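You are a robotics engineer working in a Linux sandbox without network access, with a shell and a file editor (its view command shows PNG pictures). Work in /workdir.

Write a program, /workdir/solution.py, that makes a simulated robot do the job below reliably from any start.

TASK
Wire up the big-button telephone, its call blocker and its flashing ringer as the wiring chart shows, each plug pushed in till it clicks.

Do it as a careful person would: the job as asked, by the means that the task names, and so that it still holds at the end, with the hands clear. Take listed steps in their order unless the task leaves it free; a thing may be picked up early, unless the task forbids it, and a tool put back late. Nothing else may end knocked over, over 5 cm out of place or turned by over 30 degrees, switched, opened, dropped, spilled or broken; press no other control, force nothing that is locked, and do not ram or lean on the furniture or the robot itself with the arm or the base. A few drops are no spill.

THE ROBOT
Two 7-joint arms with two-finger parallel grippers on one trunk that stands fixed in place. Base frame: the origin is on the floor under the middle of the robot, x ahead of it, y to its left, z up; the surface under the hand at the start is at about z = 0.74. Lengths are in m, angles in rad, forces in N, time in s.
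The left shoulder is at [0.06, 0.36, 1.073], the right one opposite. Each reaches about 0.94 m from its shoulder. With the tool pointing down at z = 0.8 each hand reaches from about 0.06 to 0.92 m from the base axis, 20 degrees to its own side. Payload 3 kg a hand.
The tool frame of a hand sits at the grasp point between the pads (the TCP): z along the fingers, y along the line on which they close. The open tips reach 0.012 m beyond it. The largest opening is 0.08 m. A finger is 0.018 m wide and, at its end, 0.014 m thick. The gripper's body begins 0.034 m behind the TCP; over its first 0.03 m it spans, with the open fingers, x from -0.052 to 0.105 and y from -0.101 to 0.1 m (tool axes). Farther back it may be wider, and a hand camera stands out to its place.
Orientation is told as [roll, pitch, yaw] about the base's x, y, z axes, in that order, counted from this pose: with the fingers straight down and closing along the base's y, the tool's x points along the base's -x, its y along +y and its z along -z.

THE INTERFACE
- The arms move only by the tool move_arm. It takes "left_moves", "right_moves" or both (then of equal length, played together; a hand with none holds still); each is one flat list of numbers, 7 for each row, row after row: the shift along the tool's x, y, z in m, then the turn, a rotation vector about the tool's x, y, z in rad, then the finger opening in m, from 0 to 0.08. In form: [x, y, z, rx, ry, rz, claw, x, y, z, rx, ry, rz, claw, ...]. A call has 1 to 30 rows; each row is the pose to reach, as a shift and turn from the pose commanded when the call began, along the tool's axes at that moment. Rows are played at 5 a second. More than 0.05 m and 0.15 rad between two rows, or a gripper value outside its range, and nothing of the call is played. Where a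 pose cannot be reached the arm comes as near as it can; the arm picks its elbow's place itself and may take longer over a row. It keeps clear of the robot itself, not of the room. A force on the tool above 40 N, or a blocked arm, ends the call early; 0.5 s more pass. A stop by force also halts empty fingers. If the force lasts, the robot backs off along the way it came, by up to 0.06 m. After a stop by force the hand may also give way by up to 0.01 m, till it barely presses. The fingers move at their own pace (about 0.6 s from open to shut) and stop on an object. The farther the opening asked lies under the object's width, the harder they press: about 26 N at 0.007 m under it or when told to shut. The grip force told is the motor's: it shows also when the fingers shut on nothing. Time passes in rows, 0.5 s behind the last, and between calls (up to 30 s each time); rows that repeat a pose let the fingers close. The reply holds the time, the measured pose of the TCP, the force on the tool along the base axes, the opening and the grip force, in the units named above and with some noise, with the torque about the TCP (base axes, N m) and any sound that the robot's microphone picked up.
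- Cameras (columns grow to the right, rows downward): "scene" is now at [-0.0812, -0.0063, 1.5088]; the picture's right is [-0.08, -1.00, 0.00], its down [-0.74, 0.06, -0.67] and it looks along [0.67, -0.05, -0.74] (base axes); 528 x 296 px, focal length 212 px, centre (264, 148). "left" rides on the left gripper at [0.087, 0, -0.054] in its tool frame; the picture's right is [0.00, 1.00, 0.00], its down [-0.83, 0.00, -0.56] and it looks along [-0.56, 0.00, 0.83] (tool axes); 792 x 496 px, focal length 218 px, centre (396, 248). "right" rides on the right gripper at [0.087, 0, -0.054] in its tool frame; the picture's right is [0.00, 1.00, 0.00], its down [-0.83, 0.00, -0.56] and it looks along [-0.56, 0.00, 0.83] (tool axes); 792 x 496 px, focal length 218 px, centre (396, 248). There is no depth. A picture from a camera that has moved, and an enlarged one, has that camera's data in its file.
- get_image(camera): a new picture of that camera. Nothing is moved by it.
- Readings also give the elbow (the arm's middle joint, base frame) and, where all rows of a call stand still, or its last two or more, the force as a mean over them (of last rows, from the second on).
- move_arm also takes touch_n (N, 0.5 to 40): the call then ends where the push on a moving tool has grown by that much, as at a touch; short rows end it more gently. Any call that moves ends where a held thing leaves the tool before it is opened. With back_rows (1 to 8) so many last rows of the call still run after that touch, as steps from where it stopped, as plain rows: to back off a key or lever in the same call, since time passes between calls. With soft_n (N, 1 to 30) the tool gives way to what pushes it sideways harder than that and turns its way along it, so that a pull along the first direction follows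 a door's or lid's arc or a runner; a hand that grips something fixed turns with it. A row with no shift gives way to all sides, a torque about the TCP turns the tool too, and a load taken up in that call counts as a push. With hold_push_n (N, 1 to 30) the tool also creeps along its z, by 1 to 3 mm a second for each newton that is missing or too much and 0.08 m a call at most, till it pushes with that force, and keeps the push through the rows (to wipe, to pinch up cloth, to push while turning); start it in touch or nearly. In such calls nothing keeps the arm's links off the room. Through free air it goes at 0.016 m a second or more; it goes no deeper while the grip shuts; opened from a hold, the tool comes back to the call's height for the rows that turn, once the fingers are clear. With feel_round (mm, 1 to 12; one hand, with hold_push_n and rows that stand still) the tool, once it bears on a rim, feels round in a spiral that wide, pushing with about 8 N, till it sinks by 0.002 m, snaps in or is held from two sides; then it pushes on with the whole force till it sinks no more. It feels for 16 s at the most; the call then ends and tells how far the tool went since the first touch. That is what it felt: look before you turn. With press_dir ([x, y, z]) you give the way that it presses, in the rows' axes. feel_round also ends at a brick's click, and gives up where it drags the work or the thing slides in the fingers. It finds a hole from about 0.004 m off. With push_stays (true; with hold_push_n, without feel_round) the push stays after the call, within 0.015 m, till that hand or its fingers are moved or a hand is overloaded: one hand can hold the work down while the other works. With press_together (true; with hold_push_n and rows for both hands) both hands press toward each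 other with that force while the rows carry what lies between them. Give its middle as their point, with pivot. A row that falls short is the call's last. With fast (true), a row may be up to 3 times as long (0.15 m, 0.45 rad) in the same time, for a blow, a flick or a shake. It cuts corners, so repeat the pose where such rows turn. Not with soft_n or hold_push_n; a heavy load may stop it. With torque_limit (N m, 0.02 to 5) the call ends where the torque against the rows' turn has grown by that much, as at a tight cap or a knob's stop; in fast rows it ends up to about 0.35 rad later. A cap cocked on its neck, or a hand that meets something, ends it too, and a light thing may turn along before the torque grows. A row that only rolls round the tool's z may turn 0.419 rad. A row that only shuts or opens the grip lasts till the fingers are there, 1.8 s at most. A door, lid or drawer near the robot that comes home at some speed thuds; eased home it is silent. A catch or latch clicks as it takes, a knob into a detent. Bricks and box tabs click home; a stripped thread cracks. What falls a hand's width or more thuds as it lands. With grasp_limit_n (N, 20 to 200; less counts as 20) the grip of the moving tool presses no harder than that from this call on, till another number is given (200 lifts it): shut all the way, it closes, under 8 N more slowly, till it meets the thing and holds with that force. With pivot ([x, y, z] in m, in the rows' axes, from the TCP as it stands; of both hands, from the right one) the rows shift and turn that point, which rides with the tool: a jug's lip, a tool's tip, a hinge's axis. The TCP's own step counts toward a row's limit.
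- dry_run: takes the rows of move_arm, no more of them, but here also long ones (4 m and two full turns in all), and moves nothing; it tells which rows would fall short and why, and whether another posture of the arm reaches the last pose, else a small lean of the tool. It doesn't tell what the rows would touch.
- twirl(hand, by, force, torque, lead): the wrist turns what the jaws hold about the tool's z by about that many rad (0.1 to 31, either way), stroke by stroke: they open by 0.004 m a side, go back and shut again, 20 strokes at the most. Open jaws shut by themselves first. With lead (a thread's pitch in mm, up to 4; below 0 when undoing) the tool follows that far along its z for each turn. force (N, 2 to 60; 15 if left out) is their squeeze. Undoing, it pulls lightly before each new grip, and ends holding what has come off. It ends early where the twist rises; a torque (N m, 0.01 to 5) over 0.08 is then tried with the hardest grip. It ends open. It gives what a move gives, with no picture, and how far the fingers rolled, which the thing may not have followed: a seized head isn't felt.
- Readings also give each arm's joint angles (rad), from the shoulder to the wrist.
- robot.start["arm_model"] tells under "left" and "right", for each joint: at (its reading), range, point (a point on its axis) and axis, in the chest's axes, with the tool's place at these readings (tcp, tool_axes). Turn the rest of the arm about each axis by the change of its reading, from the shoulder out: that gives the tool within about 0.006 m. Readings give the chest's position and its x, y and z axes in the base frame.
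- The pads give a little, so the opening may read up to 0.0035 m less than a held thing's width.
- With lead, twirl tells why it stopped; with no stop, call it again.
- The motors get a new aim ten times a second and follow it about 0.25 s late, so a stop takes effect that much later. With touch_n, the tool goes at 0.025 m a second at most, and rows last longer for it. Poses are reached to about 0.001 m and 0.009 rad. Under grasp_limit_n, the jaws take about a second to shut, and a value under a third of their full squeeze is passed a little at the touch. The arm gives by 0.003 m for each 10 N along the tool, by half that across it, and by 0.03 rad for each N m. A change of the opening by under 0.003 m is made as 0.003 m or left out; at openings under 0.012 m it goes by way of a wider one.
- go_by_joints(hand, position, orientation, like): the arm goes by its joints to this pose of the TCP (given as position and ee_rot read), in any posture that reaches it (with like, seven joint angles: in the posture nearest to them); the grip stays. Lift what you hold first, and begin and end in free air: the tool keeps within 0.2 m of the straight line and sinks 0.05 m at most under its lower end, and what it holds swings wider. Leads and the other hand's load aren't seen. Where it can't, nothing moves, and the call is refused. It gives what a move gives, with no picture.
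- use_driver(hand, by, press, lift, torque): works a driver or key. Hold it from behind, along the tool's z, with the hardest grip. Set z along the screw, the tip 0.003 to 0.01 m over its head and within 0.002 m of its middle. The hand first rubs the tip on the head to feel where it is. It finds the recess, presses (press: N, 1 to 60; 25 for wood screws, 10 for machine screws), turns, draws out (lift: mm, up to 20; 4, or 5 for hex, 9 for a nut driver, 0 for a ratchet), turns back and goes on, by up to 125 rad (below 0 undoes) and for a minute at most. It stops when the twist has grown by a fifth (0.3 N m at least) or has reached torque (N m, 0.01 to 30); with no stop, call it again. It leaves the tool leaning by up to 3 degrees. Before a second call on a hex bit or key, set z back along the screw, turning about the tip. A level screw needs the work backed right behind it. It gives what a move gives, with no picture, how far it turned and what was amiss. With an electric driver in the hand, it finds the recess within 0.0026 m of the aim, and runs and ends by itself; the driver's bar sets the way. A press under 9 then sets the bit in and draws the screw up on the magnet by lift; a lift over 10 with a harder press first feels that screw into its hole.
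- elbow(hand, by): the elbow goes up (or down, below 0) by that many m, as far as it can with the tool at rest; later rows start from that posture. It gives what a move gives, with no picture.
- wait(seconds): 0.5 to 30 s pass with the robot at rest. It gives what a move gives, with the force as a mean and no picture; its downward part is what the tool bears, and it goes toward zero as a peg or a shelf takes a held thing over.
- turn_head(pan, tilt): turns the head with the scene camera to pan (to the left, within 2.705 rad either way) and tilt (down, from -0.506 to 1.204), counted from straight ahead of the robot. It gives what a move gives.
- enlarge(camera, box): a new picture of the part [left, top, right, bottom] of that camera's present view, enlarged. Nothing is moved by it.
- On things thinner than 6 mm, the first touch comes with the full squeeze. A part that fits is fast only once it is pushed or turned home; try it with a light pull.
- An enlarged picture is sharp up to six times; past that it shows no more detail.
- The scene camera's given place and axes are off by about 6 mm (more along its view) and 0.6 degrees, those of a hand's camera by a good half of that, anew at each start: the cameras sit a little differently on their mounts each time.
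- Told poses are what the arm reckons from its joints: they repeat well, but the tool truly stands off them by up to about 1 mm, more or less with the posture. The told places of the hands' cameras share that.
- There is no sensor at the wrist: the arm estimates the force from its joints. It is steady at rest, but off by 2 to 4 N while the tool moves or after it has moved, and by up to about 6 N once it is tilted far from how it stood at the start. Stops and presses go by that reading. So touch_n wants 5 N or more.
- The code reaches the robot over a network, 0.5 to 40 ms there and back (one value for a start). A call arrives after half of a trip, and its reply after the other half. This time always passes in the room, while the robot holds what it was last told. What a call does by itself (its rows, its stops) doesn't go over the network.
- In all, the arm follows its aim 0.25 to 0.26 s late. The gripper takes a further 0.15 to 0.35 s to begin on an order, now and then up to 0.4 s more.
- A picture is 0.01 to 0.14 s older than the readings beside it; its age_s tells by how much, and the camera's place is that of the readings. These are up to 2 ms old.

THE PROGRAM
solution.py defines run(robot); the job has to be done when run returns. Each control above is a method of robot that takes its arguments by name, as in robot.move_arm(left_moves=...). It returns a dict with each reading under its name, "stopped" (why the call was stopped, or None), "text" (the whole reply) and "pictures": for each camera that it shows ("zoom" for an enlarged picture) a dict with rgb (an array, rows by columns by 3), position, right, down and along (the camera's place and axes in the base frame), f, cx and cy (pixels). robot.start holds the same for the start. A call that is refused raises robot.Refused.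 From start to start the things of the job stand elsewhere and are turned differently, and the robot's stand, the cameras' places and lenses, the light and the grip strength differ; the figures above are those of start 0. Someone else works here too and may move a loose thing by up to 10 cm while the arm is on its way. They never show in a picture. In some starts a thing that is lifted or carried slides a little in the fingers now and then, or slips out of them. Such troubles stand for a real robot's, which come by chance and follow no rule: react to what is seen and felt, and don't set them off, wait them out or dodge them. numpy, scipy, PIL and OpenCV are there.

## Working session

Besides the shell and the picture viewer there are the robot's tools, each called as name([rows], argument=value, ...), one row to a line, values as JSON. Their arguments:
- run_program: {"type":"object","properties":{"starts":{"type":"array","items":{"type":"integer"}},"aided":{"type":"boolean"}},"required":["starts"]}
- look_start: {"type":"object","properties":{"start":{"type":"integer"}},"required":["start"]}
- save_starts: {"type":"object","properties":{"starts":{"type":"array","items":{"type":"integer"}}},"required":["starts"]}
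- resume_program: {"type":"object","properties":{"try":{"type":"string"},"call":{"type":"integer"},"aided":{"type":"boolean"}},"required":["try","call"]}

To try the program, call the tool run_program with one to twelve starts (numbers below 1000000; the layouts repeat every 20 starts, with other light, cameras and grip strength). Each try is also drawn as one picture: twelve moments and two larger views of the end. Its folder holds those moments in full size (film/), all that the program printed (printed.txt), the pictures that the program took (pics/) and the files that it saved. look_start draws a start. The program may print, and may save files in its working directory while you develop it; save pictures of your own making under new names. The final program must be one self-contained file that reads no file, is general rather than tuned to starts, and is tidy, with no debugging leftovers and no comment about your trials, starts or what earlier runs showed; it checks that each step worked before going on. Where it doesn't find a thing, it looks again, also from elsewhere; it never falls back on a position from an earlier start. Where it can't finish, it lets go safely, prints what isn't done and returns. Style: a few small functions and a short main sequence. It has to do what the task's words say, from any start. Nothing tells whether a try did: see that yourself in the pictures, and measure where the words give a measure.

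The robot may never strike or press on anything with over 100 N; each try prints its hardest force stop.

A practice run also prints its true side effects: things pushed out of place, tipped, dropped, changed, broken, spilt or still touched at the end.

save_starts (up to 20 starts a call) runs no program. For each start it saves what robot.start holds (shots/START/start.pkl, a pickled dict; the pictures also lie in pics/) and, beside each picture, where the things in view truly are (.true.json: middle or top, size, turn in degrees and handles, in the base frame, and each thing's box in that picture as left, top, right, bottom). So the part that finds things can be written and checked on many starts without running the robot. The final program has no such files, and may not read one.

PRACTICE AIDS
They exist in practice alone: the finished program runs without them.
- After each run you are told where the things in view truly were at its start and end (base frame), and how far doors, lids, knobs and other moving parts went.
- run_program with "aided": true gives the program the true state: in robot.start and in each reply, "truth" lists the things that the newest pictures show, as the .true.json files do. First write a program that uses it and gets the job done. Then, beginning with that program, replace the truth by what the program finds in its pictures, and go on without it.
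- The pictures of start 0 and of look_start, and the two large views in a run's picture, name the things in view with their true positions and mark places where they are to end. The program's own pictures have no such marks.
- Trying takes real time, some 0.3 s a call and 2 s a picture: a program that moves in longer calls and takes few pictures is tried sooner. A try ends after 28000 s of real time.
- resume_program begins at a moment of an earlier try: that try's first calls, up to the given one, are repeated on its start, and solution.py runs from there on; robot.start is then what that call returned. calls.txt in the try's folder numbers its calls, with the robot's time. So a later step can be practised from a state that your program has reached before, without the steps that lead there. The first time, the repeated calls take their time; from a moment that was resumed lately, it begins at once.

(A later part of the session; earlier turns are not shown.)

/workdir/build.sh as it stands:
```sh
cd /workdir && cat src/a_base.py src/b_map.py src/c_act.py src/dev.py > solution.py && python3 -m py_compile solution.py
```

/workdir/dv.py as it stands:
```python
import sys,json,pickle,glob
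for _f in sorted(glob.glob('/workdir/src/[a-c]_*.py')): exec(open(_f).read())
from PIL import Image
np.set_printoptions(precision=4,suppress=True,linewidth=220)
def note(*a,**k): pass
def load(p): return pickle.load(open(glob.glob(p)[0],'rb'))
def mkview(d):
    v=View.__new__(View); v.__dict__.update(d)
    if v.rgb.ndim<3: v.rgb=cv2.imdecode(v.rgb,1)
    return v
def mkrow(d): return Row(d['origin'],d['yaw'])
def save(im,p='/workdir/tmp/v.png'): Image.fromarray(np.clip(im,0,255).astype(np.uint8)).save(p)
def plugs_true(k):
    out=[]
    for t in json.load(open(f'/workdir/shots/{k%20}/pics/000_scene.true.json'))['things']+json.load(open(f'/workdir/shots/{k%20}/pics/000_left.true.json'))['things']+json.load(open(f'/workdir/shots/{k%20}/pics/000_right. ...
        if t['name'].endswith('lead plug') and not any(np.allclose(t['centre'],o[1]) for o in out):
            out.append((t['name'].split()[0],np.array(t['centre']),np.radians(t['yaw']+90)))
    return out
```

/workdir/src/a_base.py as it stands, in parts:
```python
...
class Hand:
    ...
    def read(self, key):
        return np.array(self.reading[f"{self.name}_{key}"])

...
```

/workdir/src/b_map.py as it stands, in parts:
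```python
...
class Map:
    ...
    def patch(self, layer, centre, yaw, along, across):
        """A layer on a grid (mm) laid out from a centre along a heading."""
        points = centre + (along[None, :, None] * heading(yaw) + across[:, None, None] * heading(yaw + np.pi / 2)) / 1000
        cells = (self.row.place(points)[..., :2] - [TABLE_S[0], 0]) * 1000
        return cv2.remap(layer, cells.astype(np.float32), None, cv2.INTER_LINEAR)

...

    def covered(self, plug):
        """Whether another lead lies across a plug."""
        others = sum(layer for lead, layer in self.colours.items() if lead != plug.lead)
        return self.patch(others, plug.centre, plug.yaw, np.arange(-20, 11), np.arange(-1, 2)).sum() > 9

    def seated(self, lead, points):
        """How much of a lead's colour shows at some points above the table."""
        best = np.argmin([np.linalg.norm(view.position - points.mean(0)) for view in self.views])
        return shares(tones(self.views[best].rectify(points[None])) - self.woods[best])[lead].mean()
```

```bash
cd /workdir && cat src/c_act.py
```

```text
# ---------------------------------------------------------------- the bench

TILTS = (0.12, 0.3, 0.4)  # forward tilts of the fingers; the greater reach farther and clear the handset
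HOLD_BACK = 0.005  # the TCP grips this far behind the middle of a plug's body
LANE_D, CARRY_H = 0.115, 0.065
PROBES = [(0, 0), (0, -2.2), (0, 2.2), (-2, 0), (2, 0), (0, -4.4), (0, 4.4), (0, 6.6), (0, -6.6)]  # mm aside, up
GRIPPER = np.array([(x, y, -0.034) for x in (-0.018, 0.018) for y in np.arange(-0.1, 0.101, 0.005)]
                   + [(x, y, z) for x, z in ((-0.052, -0.046), (0.087, -0.041)) for y in (-0.018, 0, 0.018)]
                   + [(x, y, z) for x in (-0.009, 0.009) for y, z in
                      ((-0.026, 0.012), (0, 0.012), (0.026, 0.012), (-0.045, -0.012), (0.045, -0.012))])


class Bench:
    """The hands, where the devices stand, which sockets have their plugs and what has been tried."""

    def __init__(self, robot):
        self.hands = [Hand(robot, "left"), Hand(robot, "right")]
        self.row = self.phone = None
        self.wired = set()
        self.attempts = []
        self.viewpoints = itertools.cycle((0.0, 0.03, -0.03))

    def frame(self, socket):
        return self.phone if socket.name.startswith("telephone") else self.row

    def hands_for(self, point):
        return self.hands[::1 if point[1] > 0 else -1]

    def open_sockets(self, lead):
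        return [socket for socket in SOCKETS if socket.lead == lead and socket not in self.wired]

    def anchor(self, lead):
        """Where the cable leaves the socket if one end of the lead is plugged in."""
        ends = [socket for socket in self.wired if socket.lead == lead]
        return self.frame(ends[0]).point(ends[0].s, 0.036, PLUG_H) if ends else None

    def in_socket(self, plug):
        """Whether what looks like a loose plug is one that is plugged in."""
        return any(distance(plug.centre, self.frame(socket).point(socket.s, 0.015, PLUG_H)) < 0.03
                   for socket in self.wired if socket.lead == plug.lead)

    def tried(self, lead, at=None):
        """How often a lead was tackled, anywhere or at one place, since a plug of it last went in."""
        return sum(old.lead == lead and (at is None or distance(old.centre, at) < 0.012) for old in self.attempts)

    def clearance(self, position, yaw, tilt):
        """How far the gripper stays off the devices and the plugs in them."""
        row, phone = self.row, self.phone
        blocks = [(row, -0.034, 0.034, 0, 0.058), (row, 0.08, 0.365, 0, 0.062), (row, 0.66, 0.78, 0, 0.06),
                  (row, 0.73, 0.77, -0.03, 0.09), (phone, 0.41, 0.61, 0, 0.06), (phone, 0.545, 0.595, -0.008, 0.092)]
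        blocks += [(self.frame(socket), socket.s - 0.008, socket.s + 0.008, 0.036, 0.035) for socket in self.wired]
        points = position + GRIPPER @ attitude(yaw, tilt).T
        gaps = []
        for frame, left, right, front, top in blocks:
            s, d, h = frame.place(points).T
            gaps.append(np.max([left - s, s - right, d - front, h - top], axis=0).min())
        return min(gaps)

    def hemmed_in(self, part, margin=0.005):
        return self.clearance(*grasp_pose(part, TILTS[0])) < margin

    def hold_on(self, part, tilt, margin=0.005):
        """A pose to grip a part in, clear of the devices; askew if need be, as the jaws straighten it."""
        position, yaw, tilt = grasp_pose(part, tilt)
        for skew in (0, 0.25, 0.5):
            turned = yaw + np.clip(self.row.yaw - yaw, -skew, skew)
            if self.clearance(position, turned, tilt) > margin:
                return position, turned, tilt
        return None

    def withdraw(self, hand):
        """Lift a hand away from the devices and untwist its arm if need be."""
        s, d, h = self.row.place(hand.position)
        away = self.row.point(s, max(d, 0.17), 0.2)
        if h < 0.17:
            with contextlib.suppress(Setback):
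                hand.travel(away, self.row.yaw, 0.0)
        if abs(hand.read("joint angles")[[2, 4]]).max() > 0.8:
            note("unwind", hand.name, hand.read("joint angles"))
            hand.unwind(away, self.row.yaw)
        hand.opening = 0.08

    def look_down(self, hand, s):
        hand.travel(self.row.point(s, 0.06, 0.18), self.row.yaw, -0.2, rest=1)
        return hand.look(self.row.point(s, 0.145), 1.6)

    def survey(self):
        """Map the table from four places, other ones each time; the hands end up out of each other's way."""
        middle, views = 0.375 + next(self.viewpoints), []
        for hand in sorted(self.hands, key=lambda hand: abs(self.row.place(hand.position)[0] - middle)):
            self.withdraw(hand)
            if hand.name == "right":
                self.phone = find_telephone(hand, self.row)
            views += [self.look_down(hand, middle - hand.side * aside) for aside in (0.15, 0.44)]
        return Map(views, self.row, self.phone)


# ---------------------------------------------------------------- handling

def tips_below(tilt):
    return 0.012 * np.cos(tilt) + 0.009 * abs(np.sin(tilt))


def grasp_pose(part, tilt):
    return part.centre - HOLD_BACK * heading(part.yaw) + (tips_below(tilt) + 0.001 - PLUG_H) * UP, part.yaw, tilt


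def hover_pose(part):
    return np.r_[(part.centre + 0.055 * heading(part.yaw))[:2], TRAVEL_Z], part.yaw, -0.05


def seated_pose(frame, mouth, tilt):
    return grasp_pose(Part(None, mouth - BODY_LENGTH / 2 * heading(frame.yaw), frame.yaw, None), tilt)


def touch_down(hand, position, yaw, tilt):
    """Lower the fingertips till they touch; returns how far above the table that was."""
    hand.travel(position + 0.06 * UP, yaw, tilt)
    hand.go(position + 0.018 * UP, touch_n=SNAG_N)
    if not hand.shift(-0.021 * UP, rows=11, touch_n=6):
        hand.shift(-0.002 * UP, rows=2, touch_n=5)
    return hand.position[2] + 0.001 - position[2]


def rise(hand):
    hand.shift(max(TABLE_Z + 0.075 - hand.position[2], 0.001) * UP, rows=3, touch_n=SNAG_N)
    hand.shift(max(TRAVEL_Z - hand.position[2], 0.001) * UP, rows=5)


def look_closely(bench, hand, part):
    """The same part as seen from close above."""
    hand.travel(*hover_pose(part), rest=1)
    close = Map([hand.look(part.centre, 1.6)], bench.row, bench.phone)
    if part.width == CABLE_WIDTH:
        seen = [piece._replace(yaw=part.yaw + wrap(2 * (piece.yaw - part.yaw)) / 2) for piece in close.cable(part.lead)]
    else:
        seen = [plug._replace(yaw=part.yaw + wrap(plug.yaw - part.yaw)) for plug in close.plugs(part.lead)]
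    found = min(seen, key=lambda other: distance(other.centre, part.centre), default=None)
    note("close", found and (bench.row.place(found.centre), found.yaw - bench.row.yaw, close.clutter(found)), image=crop_map(close, seen, part))
    if not found or distance(found.centre, part.centre) > 0.02 or abs(found.yaw - part.yaw) > 0.6:
        raise Setback(f"the {part.lead} lead does not lie as it seemed")
    return found


def pick(bench, hand, part, tilt, squarely=False):
    """Take a part by its sides and lift it; returns the height at which it was gripped."""
    hand.opening = part.width + 0.008
    part = look_closely(bench, hand, part)
    pose = bench.hold_on(part, tilt, 0.002)
    if not pose:
        raise Setback(f"the {part.lead} lead lies too near to the devices")
    hand.opening += 0.022 * abs(pose[1] - part.yaw)
    excess = touch_down(hand, *pose)
    if excess > (0.0025 if squarely else 0.4 * part.width + 0.0005):
        note("excess", excess)
        raise Setback(f"something is in the way of the fingers at the {part.lead} lead")
    hand.shift(0.0007 * UP)
    gap = hand.grip(0)
    note("grip", excess, pose[1] - part.yaw, gap, hand.read("gripper_force"), bench.row.place(hand.position))
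    if abs(gap + 0.001 - part.width) > 0.002:
        raise Setback(f"the fingers did not close on the {part.lead} lead")
    s, d, h = bench.row.place(hand.position)
    hand.go(bench.row.point(s, d, CARRY_H), touch_n=SNAG_N)
    return h


def put_down(hand):
    """Set what the hand holds on the table and lift the open fingers off it."""
    if hand.holding:
        hand.shift((TABLE_Z + tips_below(hand.tilt) + 0.004 - hand.position[2]) * UP, rows=14, touch_n=6)
    if hand.opening < 0.02:
        hand.grip(0.022)
    if hand.position[2] < TRAVEL_Z - 0.005:
        rise(hand)


def carry(bench, hand, place, yaw):
    """Take what is held low over the table, first away from the devices, and stop if it snags."""
    s, d, _ = bench.row.place(hand.position)
    to_s, to_d, _ = bench.row.place(place)
    if d < LANE_D - 0.02:
        hand.go(bench.row.point(s + 0.3 * (to_s - s), min(LANE_D, to_d), CARRY_H), touch_n=SNAG_N)
    hand.go(bench.row.point(to_s, to_d, CARRY_H), yaw, touch_n=SNAG_N)


def probe(hand, frame, home, tip, offset):
    """Offer the plug gently, a little off the socket's middle; returns how far its tip went in."""
    ahead = heading(frame.yaw)
    hand.shift(min((home - hand.position) @ ahead - tip - 0.005, 0) * ahead)
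    for _ in range(2):
        hand.go(home - (tip + 0.007) * ahead + np.array(offset) @ frame.axes[::2] / 1000, rest=1)
    if not hand.holding:
        raise Setback("the plug slipped out of the fingers")
    hand.shift((tip + 0.006) * ahead, rows=9, touch_n=9)
    note("probe", offset, frame.place(hand.position) - frame.place(home), hand.read("contact_force"))
    return tip - (home - hand.position) @ ahead


def find_mouth(hand, frame, home, tip):
    """Feel the tip of the held plug into the socket."""
    hand.go(home - (tip + 0.012) * heading(frame.yaw), touch_n=SNAG_N)
    depths = {}
    for offset in PROBES:
        depths[offset] = probe(hand, frame, home, tip, offset)
        if hand.clicked or depths[offset] > min(0.002, min(depths.values()) + 0.0035):
            return
    probe(hand, frame, home, tip, max(depths, key=depths.get))


def push(hand, ahead, limit):
    """Push on, yielding sideways, till it clicks, stands firm or reaches a limit; returns whether it stood firm."""
    firm = False
    while not (hand.clicked or firm) and (limit - hand.position) @ ahead > 0:
        force = hand.read("contact_force")
        aside = force - force @ ahead * ahead
        stopped = hand.shift(0.001 * ahead + 0.0001 * (aside - np.clip(aside, -5, 5)), rest=1)
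        firm = bool(stopped) or -hand.read("contact_force") @ ahead > PUSH_N
    note("push", hand.clicked, firm, (hand.position - limit) @ ahead, hand.read("contact_force"))
    hand.shift(0.00012 * hand.read("contact_force"))
    return firm


def press_from_behind(hand, ahead, home, width):
    """Let the plug find its own line in the socket and press on its back; returns whether it is home."""
    start = hand.position
    slid = np.clip((start - home) @ ahead + 0.005, 0, 0.009)
    behind = BODY_LENGTH / 2 - HOLD_BACK + 0.009 + 0.012 * np.sin(hand.tilt)
    hand.grip(width + 0.004)
    hand.shift(-(behind + slid + 0.003) * ahead, rows=4)
    hand.grip(0.008)
    hand.shift((behind + slid - 0.003) * ahead, rows=10, touch_n=8)
    firm = push(hand, ahead, start - 0.003 * ahead)
    note("press", hand.clicked, firm, (home - hand.position) @ ahead - behind, hand.read("finger_gap"))
    return hand.clicked or firm and (home - hand.position) @ ahead < behind + 0.0025


def draw_out(hand, ahead, width):
    """Take hold again of a plug that sticks half way, and draw it out."""
    hand.grip(width + 0.006)
    hand.shift(0.016 * ahead, rows=8, touch_n=8)
    hand.grip(0)
    hand.shift(-0.05 * ahead, rows=14, touch_n=PUSH_N)


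# ---------------------------------------------------------------- ways to tackle a plug

Job = namedtuple("Job", "plug socket table others")  # a plug, its socket, the map and the other loose plugs


def connect(bench, job):
    """Find the socket, fetch the plug and click it in."""
    plug, socket = job.plug, job.socket
    frame, (hand, tilt) = bench.frame(socket), plan_connection(bench, job)
    ahead = heading(frame.yaw)
    home = seated_pose(frame, locate_socket(hand, socket, frame), tilt)[0]
    grip_h = pick(bench, hand, plug, tilt, squarely=bench.tried(plug.lead) < 5 and not dangles(bench, job))
    home[2] = bench.row.origin[2] + grip_h + SOCKET_H - PLUG_H
    carry(bench, hand, frame.point(socket.s, LANE_D), frame.yaw)
    hand.clicked = False
    find_mouth(hand, frame, home, LEADS[plug.lead].tip)
    push(hand, ahead, home + 0.035 * ahead)
    if not hand.clicked and not press_from_behind(hand, ahead, home, plug.width):
        draw_out(hand, ahead, plug.width)
        raise Setback(f"the plug did not click into {socket.name}")
    bench.wired.add(socket)
    bench.attempts = [old for old in bench.attempts if old.lead != plug.lead]
    hand.grip(plug.width + 0.009)
    hand.shift(-0.006 * ahead)
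    rise(hand)


def plan_connection(bench, job):
    """A hand and a tilt that serve both at the plug and at its socket."""
    frame = bench.frame(job.socket)
    mouth = frame.point(job.socket.s, 0, SOCKET_H)
    room = {tilt: bench.clearance(*seated_pose(frame, mouth, tilt)) for tilt in TILTS}
    for hand, tilt in itertools.product(bench.hands_for(mouth), TILTS):
        hold = bench.hold_on(job.plug, tilt)
        path = [hover_pose(job.plug), hold, (frame.point(job.socket.s, LANE_D, CARRY_H), frame.yaw, tilt),
                seated_pose(frame, mouth + 0.02 * heading(frame.yaw), tilt)]
        if hold and room[tilt] >= min(0.0025, max(room.values())) and hand.reaches(path):
            note("connect", hand.name, job.socket.name, tilt, room[tilt])
            return hand, tilt
    raise NoWay(f"no hand gets the {job.plug.lead} plug to {job.socket.name}")


def rake(bench, job):
    """Draw a plug away from the devices with the backs of the shut fingers."""
    plug, row, tilt = job.plug, bench.row, 0.4
    out = row.axes[1]
    start = plug.centre - 0.02 * out + (tips_below(tilt) + 0.001 - PLUG_H) * UP
    while bench.clearance(start, row.yaw, tilt) < 0.003:
        start = start + 0.001 * out
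    askew = plug.yaw - row.yaw
    moved = plug._replace(centre=plug.centre + 0.02 * out,
                          yaw=plug.yaw + np.clip(2 * askew, -0.3, 0.3) * (abs(askew) < 1.3))
    while bench.hemmed_in(moved, 0.02) and row.place(moved.centre)[1] < 0.18:
        moved = moved._replace(centre=moved.centre + 0.002 * out)
    if (start - plug.centre) @ out > 0.012 or row.place(moved.centre)[1] > 0.2:
        raise NoWay(f"the {plug.lead} plug cannot be drawn out")
    way = ((moved.centre - start) @ out - 0.01) * out
    hand = bench.hands_for(start)[0]
    hand.opening = 0
    excess = touch_down(hand, start, row.yaw, tilt)
    if excess > 0.005:
        stopped = hand.shift(way, rows=16, hold_push_n=5)
    else:
        hand.shift(0.001 * UP)
        stopped = hand.shift(way, rows=16, touch_n=SNAG_N)
    note("rake", plug.lead, row.place(start)[:2], way @ out, excess, bool(stopped))
    hand.shift(0.004 * UP - 0.002 * out)
    rise(hand)


def move_by_body(bench, job):
    """Take the plug and lay it in a better place."""
    tilts = [tilt for tilt in TILTS if bench.hold_on(job.plug, tilt)]
    lay_elsewhere(bench, job, [(0, job.plug, tilt) for tilt in tilts[:1]])


def move_by_cable(bench, job):
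    """Pinch the cable behind a plug that cannot be taken, and lay the plug in a better place."""
    anchor, holds = bench.anchor(job.plug.lead), []
    for piece, turn in itertools.product(job.table.cable(job.plug.lead), (0, np.pi)):
        piece = piece._replace(yaw=wrap(piece.yaw + turn))
        apart = distance(piece.centre, job.plug.centre)
        raised = anchor is not None and distance(piece.centre, anchor) < 0.08
        if 0.03 < apart < 0.25 and abs(piece.yaw - bench.row.yaw) < 2 and not (raised or bench.hemmed_in(piece)):
            holds.append((15 * apart + 2 * job.table.clutter(piece) + 5 * crowded(piece, job.others)
                          + 5 * fenced(bench, piece, job.socket, finished(bench), 0.005)
                          + 2 * bench.tried(None, piece.centre), piece, 0.0))
    lay_elsewhere(bench, job, sorted(holds, key=lambda hold: hold[0])[:4])


def lay_elsewhere(bench, job, holds):
    """Carry out the best move that a hand can make with one of the holds."""
    moves = [(cost + more, part, target, tilt) for cost, part, tilt in holds for more, target in places(bench, job, part)]
    for cost, part, target, tilt in sorted(moves, key=lambda move: move[0])[:30]:
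        for hand in bench.hands_for(part.centre):
            if hand.reaches([hover_pose(part), grasp_pose(part, tilt), grasp_pose(target, tilt)]):
                note("tug" if part.width == CABLE_WIDTH else "move", cost, bench.row.place(part.centre)[:2], bench.row.place(target.centre)[:2], target.yaw - part.yaw)
                bench.attempts.append(part._replace(lead=None))
                pick(bench, hand, part, tilt)
                carry(bench, hand, grasp_pose(target, tilt)[0], target.yaw)
                return put_down(hand)
    raise NoWay(f"the {job.plug.lead} lead offers no hold")


def places(bench, job, part):
    """Where a held part could be laid so that the plug lies well, each with its cost."""
    plug, row, anchor = job.plug, bench.row, bench.anchor(job.plug.lead)
    earlier = list(LEADS)[:list(LEADS).index(plug.lead)] + finished(bench)
    slack = LEADS[plug.lead].length - 0.08 - distance(part.centre, plug.centre)
    for s, d, turn in itertools.product(row.place(plug.centre)[0] + np.arange(-0.15, 0.16, 0.025),
                                        np.arange(0.07, 0.22, 0.018), (0, -0.5, 0.5, -1.1, 1.1)):
        laid = plug._replace(centre=row.point(s, d, PLUG_H), yaw=wrap(plug.yaw + turn))
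        target = part._replace(centre=laid.centre + Rotation.from_rotvec(turn * UP).apply(part.centre - plug.centre),
                               yaw=part.yaw + turn)
        way = laid.centre - plug.centre
        taut = anchor is not None and distance(target.centre, anchor) > max(slack, distance(part.centre, anchor))
        on_table = -0.13 < s < 0.9 and all(row.place(point)[1] < 0.235
                                           for point in (target.centre, laid.centre - 0.06 * heading(laid.yaw)))
        if (on_table and np.linalg.norm(way) > 0.025 and not taut
                and not bench.hemmed_in(target) and not bench.hemmed_in(laid, 0.015)):
            yield (5 * np.linalg.norm(way) + 4 * max(-way @ heading(plug.yaw), 0) + 3 * abs(s - job.socket.s)
                   + 0.5 * abs(turn) + 5 * max(abs(laid.yaw - row.yaw) - 1.6, 0) + job.table.clutter(laid)
                   + 5 * crowded(laid, job.others) + 6 * fenced(bench, laid, job.socket, earlier, 0.048)), target


# ---------------------------------------------------------------- choosing

def finished(bench):
    return [lead for lead in LEADS if not bench.open_sockets(lead)]


def crowded(part, plugs):
    """Whether a finger would come down on another plug."""
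    axes = np.array([heading(part.yaw), heading(part.yaw + np.pi / 2)])
    for other in plugs:
        line = other.centre + np.linspace(-0.014, 0.022, 7)[:, None] * heading(other.yaw)
        along, across = abs((line - part.centre) @ axes.T + [HOLD_BACK, 0]).T - other.width / 2
        if ((along < 0.009) & (across < part.width / 2 + 0.017)).any():
            return True
    return False


def fenced(bench, part, socket, leads, margin):
    """Whether the loop of one of these leads, plugged in, cuts a part off from its socket."""
    s, d, _ = bench.row.place(part.centre)
    for lead in leads:
        left, right = (other.s for other in SOCKETS if other.lead == lead)
        if not left <= socket.s <= right:
            for at, extra in ((s, margin), ((s + socket.s) / 2, 0.005)):
                if np.hypot((2 * at - left - right) / (right - left + 2 * extra), d / (LEADS[lead].loop + extra)) < 1:
                    return True
    return False


def dangles(bench, job):
    """Whether the other end of a lead that nothing holds hangs over the table's edge."""
    lead = job.plug.lead
    return (bench.anchor(lead) is None and all(other.lead != lead for other in job.others)
            and any(bench.row.place(piece.centre)[1] > TABLE_D - 0.025 for piece in job.table.cable(lead)))


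def hidden_end(bench, table, lead):
    """Follow a cable to where its plug, which is not seen, must be."""
    points = [piece.centre for piece in table.cable(lead)]
    anchor = bench.anchor(lead)
    chain = points[len(points) // 2:][:1] if anchor is None else [anchor]
    while points:
        points.sort(key=lambda point: distance(point, chain[-1]))
        if distance(points[0], chain[-1]) > 0.06:
            break
        chain.append(points.pop(0))
    if len(chain) < 4:
        return None
    way = chain[-1] - chain[-4]
    yaw = np.arctan2(way[1], way[0])
    return Part(lead, chain[-1] + 0.08 * heading(yaw), yaw, 0.0)


def list_jobs(bench, table):
    """A job for each loose plug; the left end of a lead goes to its left socket."""
    plugs, jobs = [], []
    for lead in LEADS:
        wanted = len(bench.open_sockets(lead))
        if wanted:
            seen = [plug for plug in table.plugs(lead) if not bench.in_socket(plug)][:wanted]
            plugs += seen or filter(None, [hidden_end(bench, table, lead)])
    for plug in plugs:
        sockets = bench.open_sockets(plug.lead)
        job = Job(plug, sockets[-1], table, [other for other in plugs if other is not plug])
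        mate = next((other.centre for other in job.others if other.lead == plug.lead), plug.centre - heading(plug.yaw))
        leftmost = (plug.centre - mate) @ bench.row.axes[0] < 0
        jobs.append(job._replace(socket=sockets[0]) if leftmost and not dangles(bench, job) else job)
    return jobs


def obstructed(job):
    return crowded(job.plug, job.others) or job.table.covered(job.plug)


def effort(bench, job):
    """An end that pulls its lead along is better to begin with than one that pushes it, or one at the telephone."""
    plug, frame = job.plug, bench.frame(job.socket)
    backwards = (plug.centre - frame.point(job.socket.s, 0.1)) @ heading(plug.yaw)
    return np.clip(25 * backwards, 0, 3) + (frame is bench.phone) + obstructed(job) + bench.tried(plug.lead, plug.centre)


def choose(bench, jobs):
    """The next job, and whether its plug only has to make way for the loop of another lead."""
    for job in jobs:
        if job.plug.width and dangles(bench, job) and bench.tried(job.plug.lead) < 6:
            return job, False
    lead = min((job.plug.lead for job in jobs), key=lambda lead: bench.tried(lead) // 10)
    in_the_way = [job for job in jobs if job.plug.width and bench.tried(job.plug.lead) < 8
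                  and fenced(bench, job.plug, job.socket, [lead], 0.035)
                  and bench.tried(job.plug.lead, job.plug.centre) < (2 if bench.anchor(lead) is None else 4)]
    own = [job for job in jobs if job.plug.lead == lead]
    return min(in_the_way or own, key=lambda job: effort(bench, job)), bool(in_the_way)


def tackle(bench, job, making_way):
    """Take a plug a step on, in another way each time that it is still found as it was."""
    plug = job.plug
    if not plug.width:
        ways = [move_by_cable]
    elif fenced(bench, plug, job.socket, finished(bench), 0.005):
        ways = [move_by_cable] * 3 + [rake, connect]
    elif not any(bench.hold_on(plug, tilt) for tilt in TILTS):
        ways = [rake, rake, move_by_cable]
    elif dangles(bench, job):
        ways = [connect, connect, move_by_cable]
    elif obstructed(job):
        ways = [move_by_cable, move_by_body, rake, connect]
    else:
        ways = [connect, move_by_body, move_by_cable, rake]
    ways = [way for way in ways if not (making_way and way is connect)]
    first = (bench.tried(plug.lead, plug.centre) + bench.tried(plug.lead) // 7) % len(ways)
    bench.attempts.append(plug)
    for way in dict.fromkeys(ways[first:] + ways[:first]):
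        try:
            return way(bench, job)
        except NoWay as no:
            note("lay", no)


def check_sockets(bench, table):
    """Strike off the sockets that no longer show their plugs."""
    for socket in list(bench.wired):
        frame = bench.frame(socket)
        share = table.seated(socket.lead, frame.point(socket.s, np.linspace(0.016, 0.03, 8), SOCKET_H + 0.003))
        if share < 0.6: note("doubt", socket.name, share)
        if share < 0.35:
            hand = bench.hands[int(socket.s > 0.375)]
            parked = hand.position, hand.yaw, hand.tilt
            with contextlib.suppress(Setback):
                locate_socket(hand, socket, frame)
                note("unwired", socket.name)
                bench.wired.remove(socket)
            hand.travel(*parked)


def run(robot):
    robot = Spy(robot)
    bench = Bench(robot)
    for _ in range(MAX_STEPS):
        try:
            if bench.row is None:
                for hand in bench.hands:
                    calibrate(hand)
                bench.row = find_row(bench.hands)
            table = bench.survey()
            check_sockets(bench, table)
            if len(bench.wired) == len(SOCKETS):
                break
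            jobs = list_jobs(bench, table)
            note("survey", image=draw_map(table, [job.plug for job in jobs])[0], data=state(bench, table))
            if jobs:
                job, making_way = choose(bench, jobs)
                note("chosen", job.plug.lead + "*" * making_way, *bench.row.place(job.plug.centre), job.plug.yaw - bench.row.yaw, effort(bench, job))
                tackle(bench, job, making_way)
        except (Setback, robot.Refused) as setback:
            note("SETBACK", setback)
            for hand in bench.hands:
                put_down(hand)
    note("end", len(bench.wired), image=draw_map(table)[0], data=state(bench, table))
    print("Not done:", len(SOCKETS) - len(bench.wired))
```

```bash
cd /workdir && cat src/dev.py; cat tmp/t3.py; cat lc.sh sm.sh lg.sh; cat sv.py; cat sv2.py
```

```text
# ---- dev hooks
import pickle, time
np.set_printoptions(precision=4, suppress=True, linewidth=200)
_N = [0]
_ROBOT = [None]
def note(*a, image=None, data=None):
    _N[0] += 1
    a = [round(float(v), 4) if isinstance(v, (float, np.floating)) else v for v in a]
    print('[%d c%d]' % (_N[0], _ROBOT[0].calls if _ROBOT[0] else 0), *a, file=open('log.txt', 'a'))
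    if image is not None:
        cv2.imwrite('n%03d_%s.jpg' % (_N[0], a[0]), np.clip(image[..., ::-1] if image.ndim == 3 else image, 0, 255).astype(np.uint8))
    if data is not None:
        pickle.dump(data, open('d%03d_%s.pkl' % (_N[0], a[0]), 'wb'))
def vdict(v):
    return dict(vars(v))
class Spy:
    def __init__(s, r):
        s.r = r; s.start = r.start; s.Refused = r.Refused; s.calls = 0; s.truth = r.start.get('truth'); _ROBOT[0] = s
    def __getattr__(s, k):
        f = getattr(s.r, k)
        def g(**kw):
            r = f(**kw); s.calls += 1; s.text = r.get('text', '')
            if 'truth' in r: s.truth = r['truth']
            if r.get('heard'): note('heard', r['heard'])
            if r.get('stopped') and 'as much as was asked' not in r['stopped']: note('stopped', r['stopped'])
            return r
        return g
def draw_map(m, plugs=()):
    pal = {'grey': (140, 140, 140), 'white': (255, 255, 255), 'black': (0, 160, 0), 'red': (255, 40, 40), 'blue': (60, 90, 255)}
    g = m.tone[..., 0]; rb = m.tone[..., 1] + 1.0; q = m.tone[..., 2]
    im = np.dstack([np.exp(4.5 + g + (q + rb) / 2), np.exp(4.5 + g), np.exp(4.5 + g + (q - rb) / 2)]).astype(np.float32) - 8
    im = np.ascontiguousarray(np.clip(im, 0, 255).astype(np.uint8))
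    for p in plugs:
        def px(x): return tuple(((m.row.place(x)[:2] - [TABLE_S[0], 0]) * 1000).round().astype(int).tolist())
        cv2.line(im, px(p.centre), px(p.centre + 0.035 * heading(p.yaw)), (0, 255, 0), 1)
        x, y = px(p.centre); cv2.circle(im, (x, y), 2, (0, 255, 0), -1)
        cv2.putText(im, '%.2f %.1f' % (m.fits.get(id(p), 0), m.clutter(p)), (x - 30, y + 24), 0, 0.38, (255, 255, 0), 1)
    cl = sum(m.colours[c][..., None] * np.float32(pal[c]) for c in pal) + (m.things * (1 - sum(m.colours.values())))[..., None] * np.float32([200, 0, 200])
    return im, cl
def crop_map(m, plugs, at):
    a, b = draw_map(m, plugs)
    x, y = ((m.row.place(at.centre)[:2] - [TABLE_S[0], 0]) * 1000).astype(int)
    x0 = max(x - 80, 0)
    return cv2.resize(np.hstack([a[:, x0:x0 + 160], b[:, x0:x0 + 160]]), None, fx=2, fy=2)
def state(bench, table):
    return ([dict(vdict(v), rgb=cv2.imencode('.jpg', v.rgb, [1, 95])[1]) for v in table.views], vars(bench.row), vars(bench.phone), [tuple(s) for s in bench.wired])
MAX_STEPS = 34
exec(open('/workdir/dv.py').read())
import random,time
from multiprocessing import Pool
class B(Bench):
    def __init__(s): s.attempts=[]
def f(p):
    views,row,phone,wired=pickle.load(open(p,'rb')); b=B(); b.row=mkrow(row); b.phone=mkrow(phone); b.wired={Socket(*w) for w in wired}
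    m=Map([mkview(v) for v in views],b.row,b.phone); out=[]
    for j in list_jobs(b,m):
        if not j.plug.width: continue
        o=sum(l for k,l in m.colours.items() if k!=j.plug.lead)
        c=m.patch(o,j.plug.centre,j.plug.yaw,np.arange(-20,11),np.arange(-1,2)).sum()
        pts=j.plug.centre+(np.arange(-40,40,.6)[:,None,None]*heading(j.plug.yaw)+np.arange(-22,22,.6)[None,:,None]*heading(j.plug.yaw+np.pi/2))/1000
        out.append((float(c),j.plug.lead,mosaic(m.views,pts)))
    return out
if __name__=='__main__':
    ps=sorted(glob.glob('/workdir/runs/018_*/d*_survey.pkl'))[::4]
    R=sum(Pool(4).map(f,ps),[]); R.sort(key=lambda r:-r[0]); print(len(R),sum(r[0]>9 for r in R),sum(r[0]>3 for r in R))
    ims=[]
    for c,l,im in R[:40]:
        im=np.ascontiguousarray(im.astype(np.uint8)); cv2.putText(im,'%.0f'%c,(2,12),0,.45,(255,255,0),1); ims.append(im)
    save(np.vstack([np.hstack(ims[:20]),np.hstack(ims[20:40])]))
# compact log: sh lc.sh run_start [from note] [to note]
awk -v a=${2:-0} -v b=${3:-99999} '{n=substr($1,2)+0} n>=a && n<=b' runs/$1/log.txt | grep -E "\] (chosen|SETBACK|push|tug|rake|move|connect|stopped|doubt|unwired|unwind|press|snag|heard (pop|thud)|trapped|lay)" | sed -e 's/  */ /g; s/\[ /[/g; s/\([0-9]\.[0-9][0-9][0-9]\)[0-9]*/\1/g; s/0\.\([0-9]\)/.\1/g; s/stopped stopped in//; s/the force on the tool passed its limit at//; s/(the readings.*//' | awk '/chosen/{printf "\n%s%s %s %s %s %s", $1,$2,$4,$5,$6,$8; next} {$1="";$2=""; printf " |%s", substr($0,3,46)}'; echo
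# usage: sh sm.sh runno  -> one line per start
for d in runs/$1_start*; do echo "$(basename $d): steps $(grep -c chosen $d/log.txt) rake $(grep -c '\] rake' $d/log.txt) tug $(grep -c '\] tug' $d/log.txt) move $(grep -c '\] move' $d/log.txt) probes $(grep -c '\] probe' $d/log.txt) setb $(grep -c SETBACK $d/log.txt) thud $(grep -c thud $d/log.txt) stop $(grep -c '\] stopped' $d/log.txt) $(grep '\] end ' $d/log.txt | cut -d']' -f2)"; done
# usage: sh lg.sh rundir [grep-pattern]
grep -v -E "\] (socket|meet|survey|ends|row|seated) ?" runs/$1/log.txt | grep -E "${2:-.}" | sed -e 's/np.float64//g; s/array//g; s/  */ /g' | cut -c1-150
import sys,glob,cv2,numpy as np
fs=sorted(glob.glob(f'/workdir/runs/{sys.argv[1]}/n*_survey.jpg')+glob.glob(f'/workdir/runs/{sys.argv[1]}/n*_end.jpg'),key=lambda f:int(f.split('/n')[-1].split('_')[0]))
a=int(sys.argv[2]) if len(sys.argv)>2 else 0; b=int(sys.argv[3]) if len(sys.argv)>3 else a+12
ims=[]
for f in fs[a:b]:
    im=cv2.imread(f)[:,20:1170]; im=cv2.resize(im,None,fx=.72,fy=.72,interpolation=cv2.INTER_AREA); cv2.putText(im,f.split('/n')[-1][:4],(2,14),0,.5,(255,255,255),1); im[-2:]=0; ims.append(im)
if len(ims)%2: ims.append(ims[0]*0)
n=len(ims)//2
cv2.imwrite('/workdir/tmp/v.png',np.hstack([np.vstack(ims[:n]),np.vstack(ims[n:])])); print(len(fs))
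import sys,glob,cv2,numpy as np
# usage: sv2.py run_start:note ...  -> last survey before that note, and the one after; crop by env S0,S1
import os
ims=[]; x0,x1=int(os.environ.get('X0',100)),int(os.environ.get('X1',700))
for a in sys.argv[1:]:
    r,n=a.split(':'); n=int(n)
    fs=sorted(glob.glob(f'/workdir/runs/{r}/n*_survey.jpg')+glob.glob(f'/workdir/runs/{r}/n*_end.jpg'),key=lambda f:int(f.split('/n')[-1].split('_')[0]))
    ns=[int(f.split('/n')[-1].split('_')[0]) for f in fs]
    i=max(k for k,v in enumerate(ns) if v<=n)
    row=[]
    for f in fs[i:i+2]:
        im=cv2.imread(f)[:,x0:x1].copy(); cv2.putText(im,r[4:]+' '+f.split('/n')[-1][:3],(2,240),0,.5,(255,255,255),1); im[-2:]=0; im[:,-2:]=0; row.append(im)
    while len(row)<2: row.append(row[0]*0)
    ims.append(np.hstack(row))
cv2.imwrite('/workdir/tmp/v.png',np.vstack(ims))
```

```bash
cd /workdir && python3 - <<'E'
import re
s=open('src/b_map.py').read()
old=s[s.index('    def covered'):s.index('    def seated')]
new='''    def covered(self, plug):
        """How much of another lead lies both on a plug and beside it; about 1 for a cable across it."""
        beside = 500 * plug.width + np.arange(3, 6)
        return max(min(self.patch(layer, plug.centre, plug.yaw, np.arange(-20, 11), np.arange(-1, 2)).sum(),
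                       self.patch(layer, plug.centre, plug.yaw, np.arange(-30, 21), np.r_[-beside, beside]).sum() / 2)
                   for lead, layer in self.colours.items() if lead != plug.lead) / 12

'''
open('src/b_map.py','w').write(s.replace(old,new))
s=open('src/c_act.py').read()
s=s.replace("job.table.covered(job.plug)\n","job.table.covered(job.plug) > 0.6\n")
open('src/c_act.py','w').write(s)
s=open('tmp/t3.py').read()
s=s.replace("c=m.patch(o,j.plug.centre,j.plug.yaw,np.arange(-20,11),np.arange(-1,2)).sum()","c=10*m.covered(j.plug)").replace("r[0]>9","r[0]>6")
open('tmp/t3.py','w').write(s)
E
sh build.sh; python3 tmp/t3.py
```

```text
276 18 29
```

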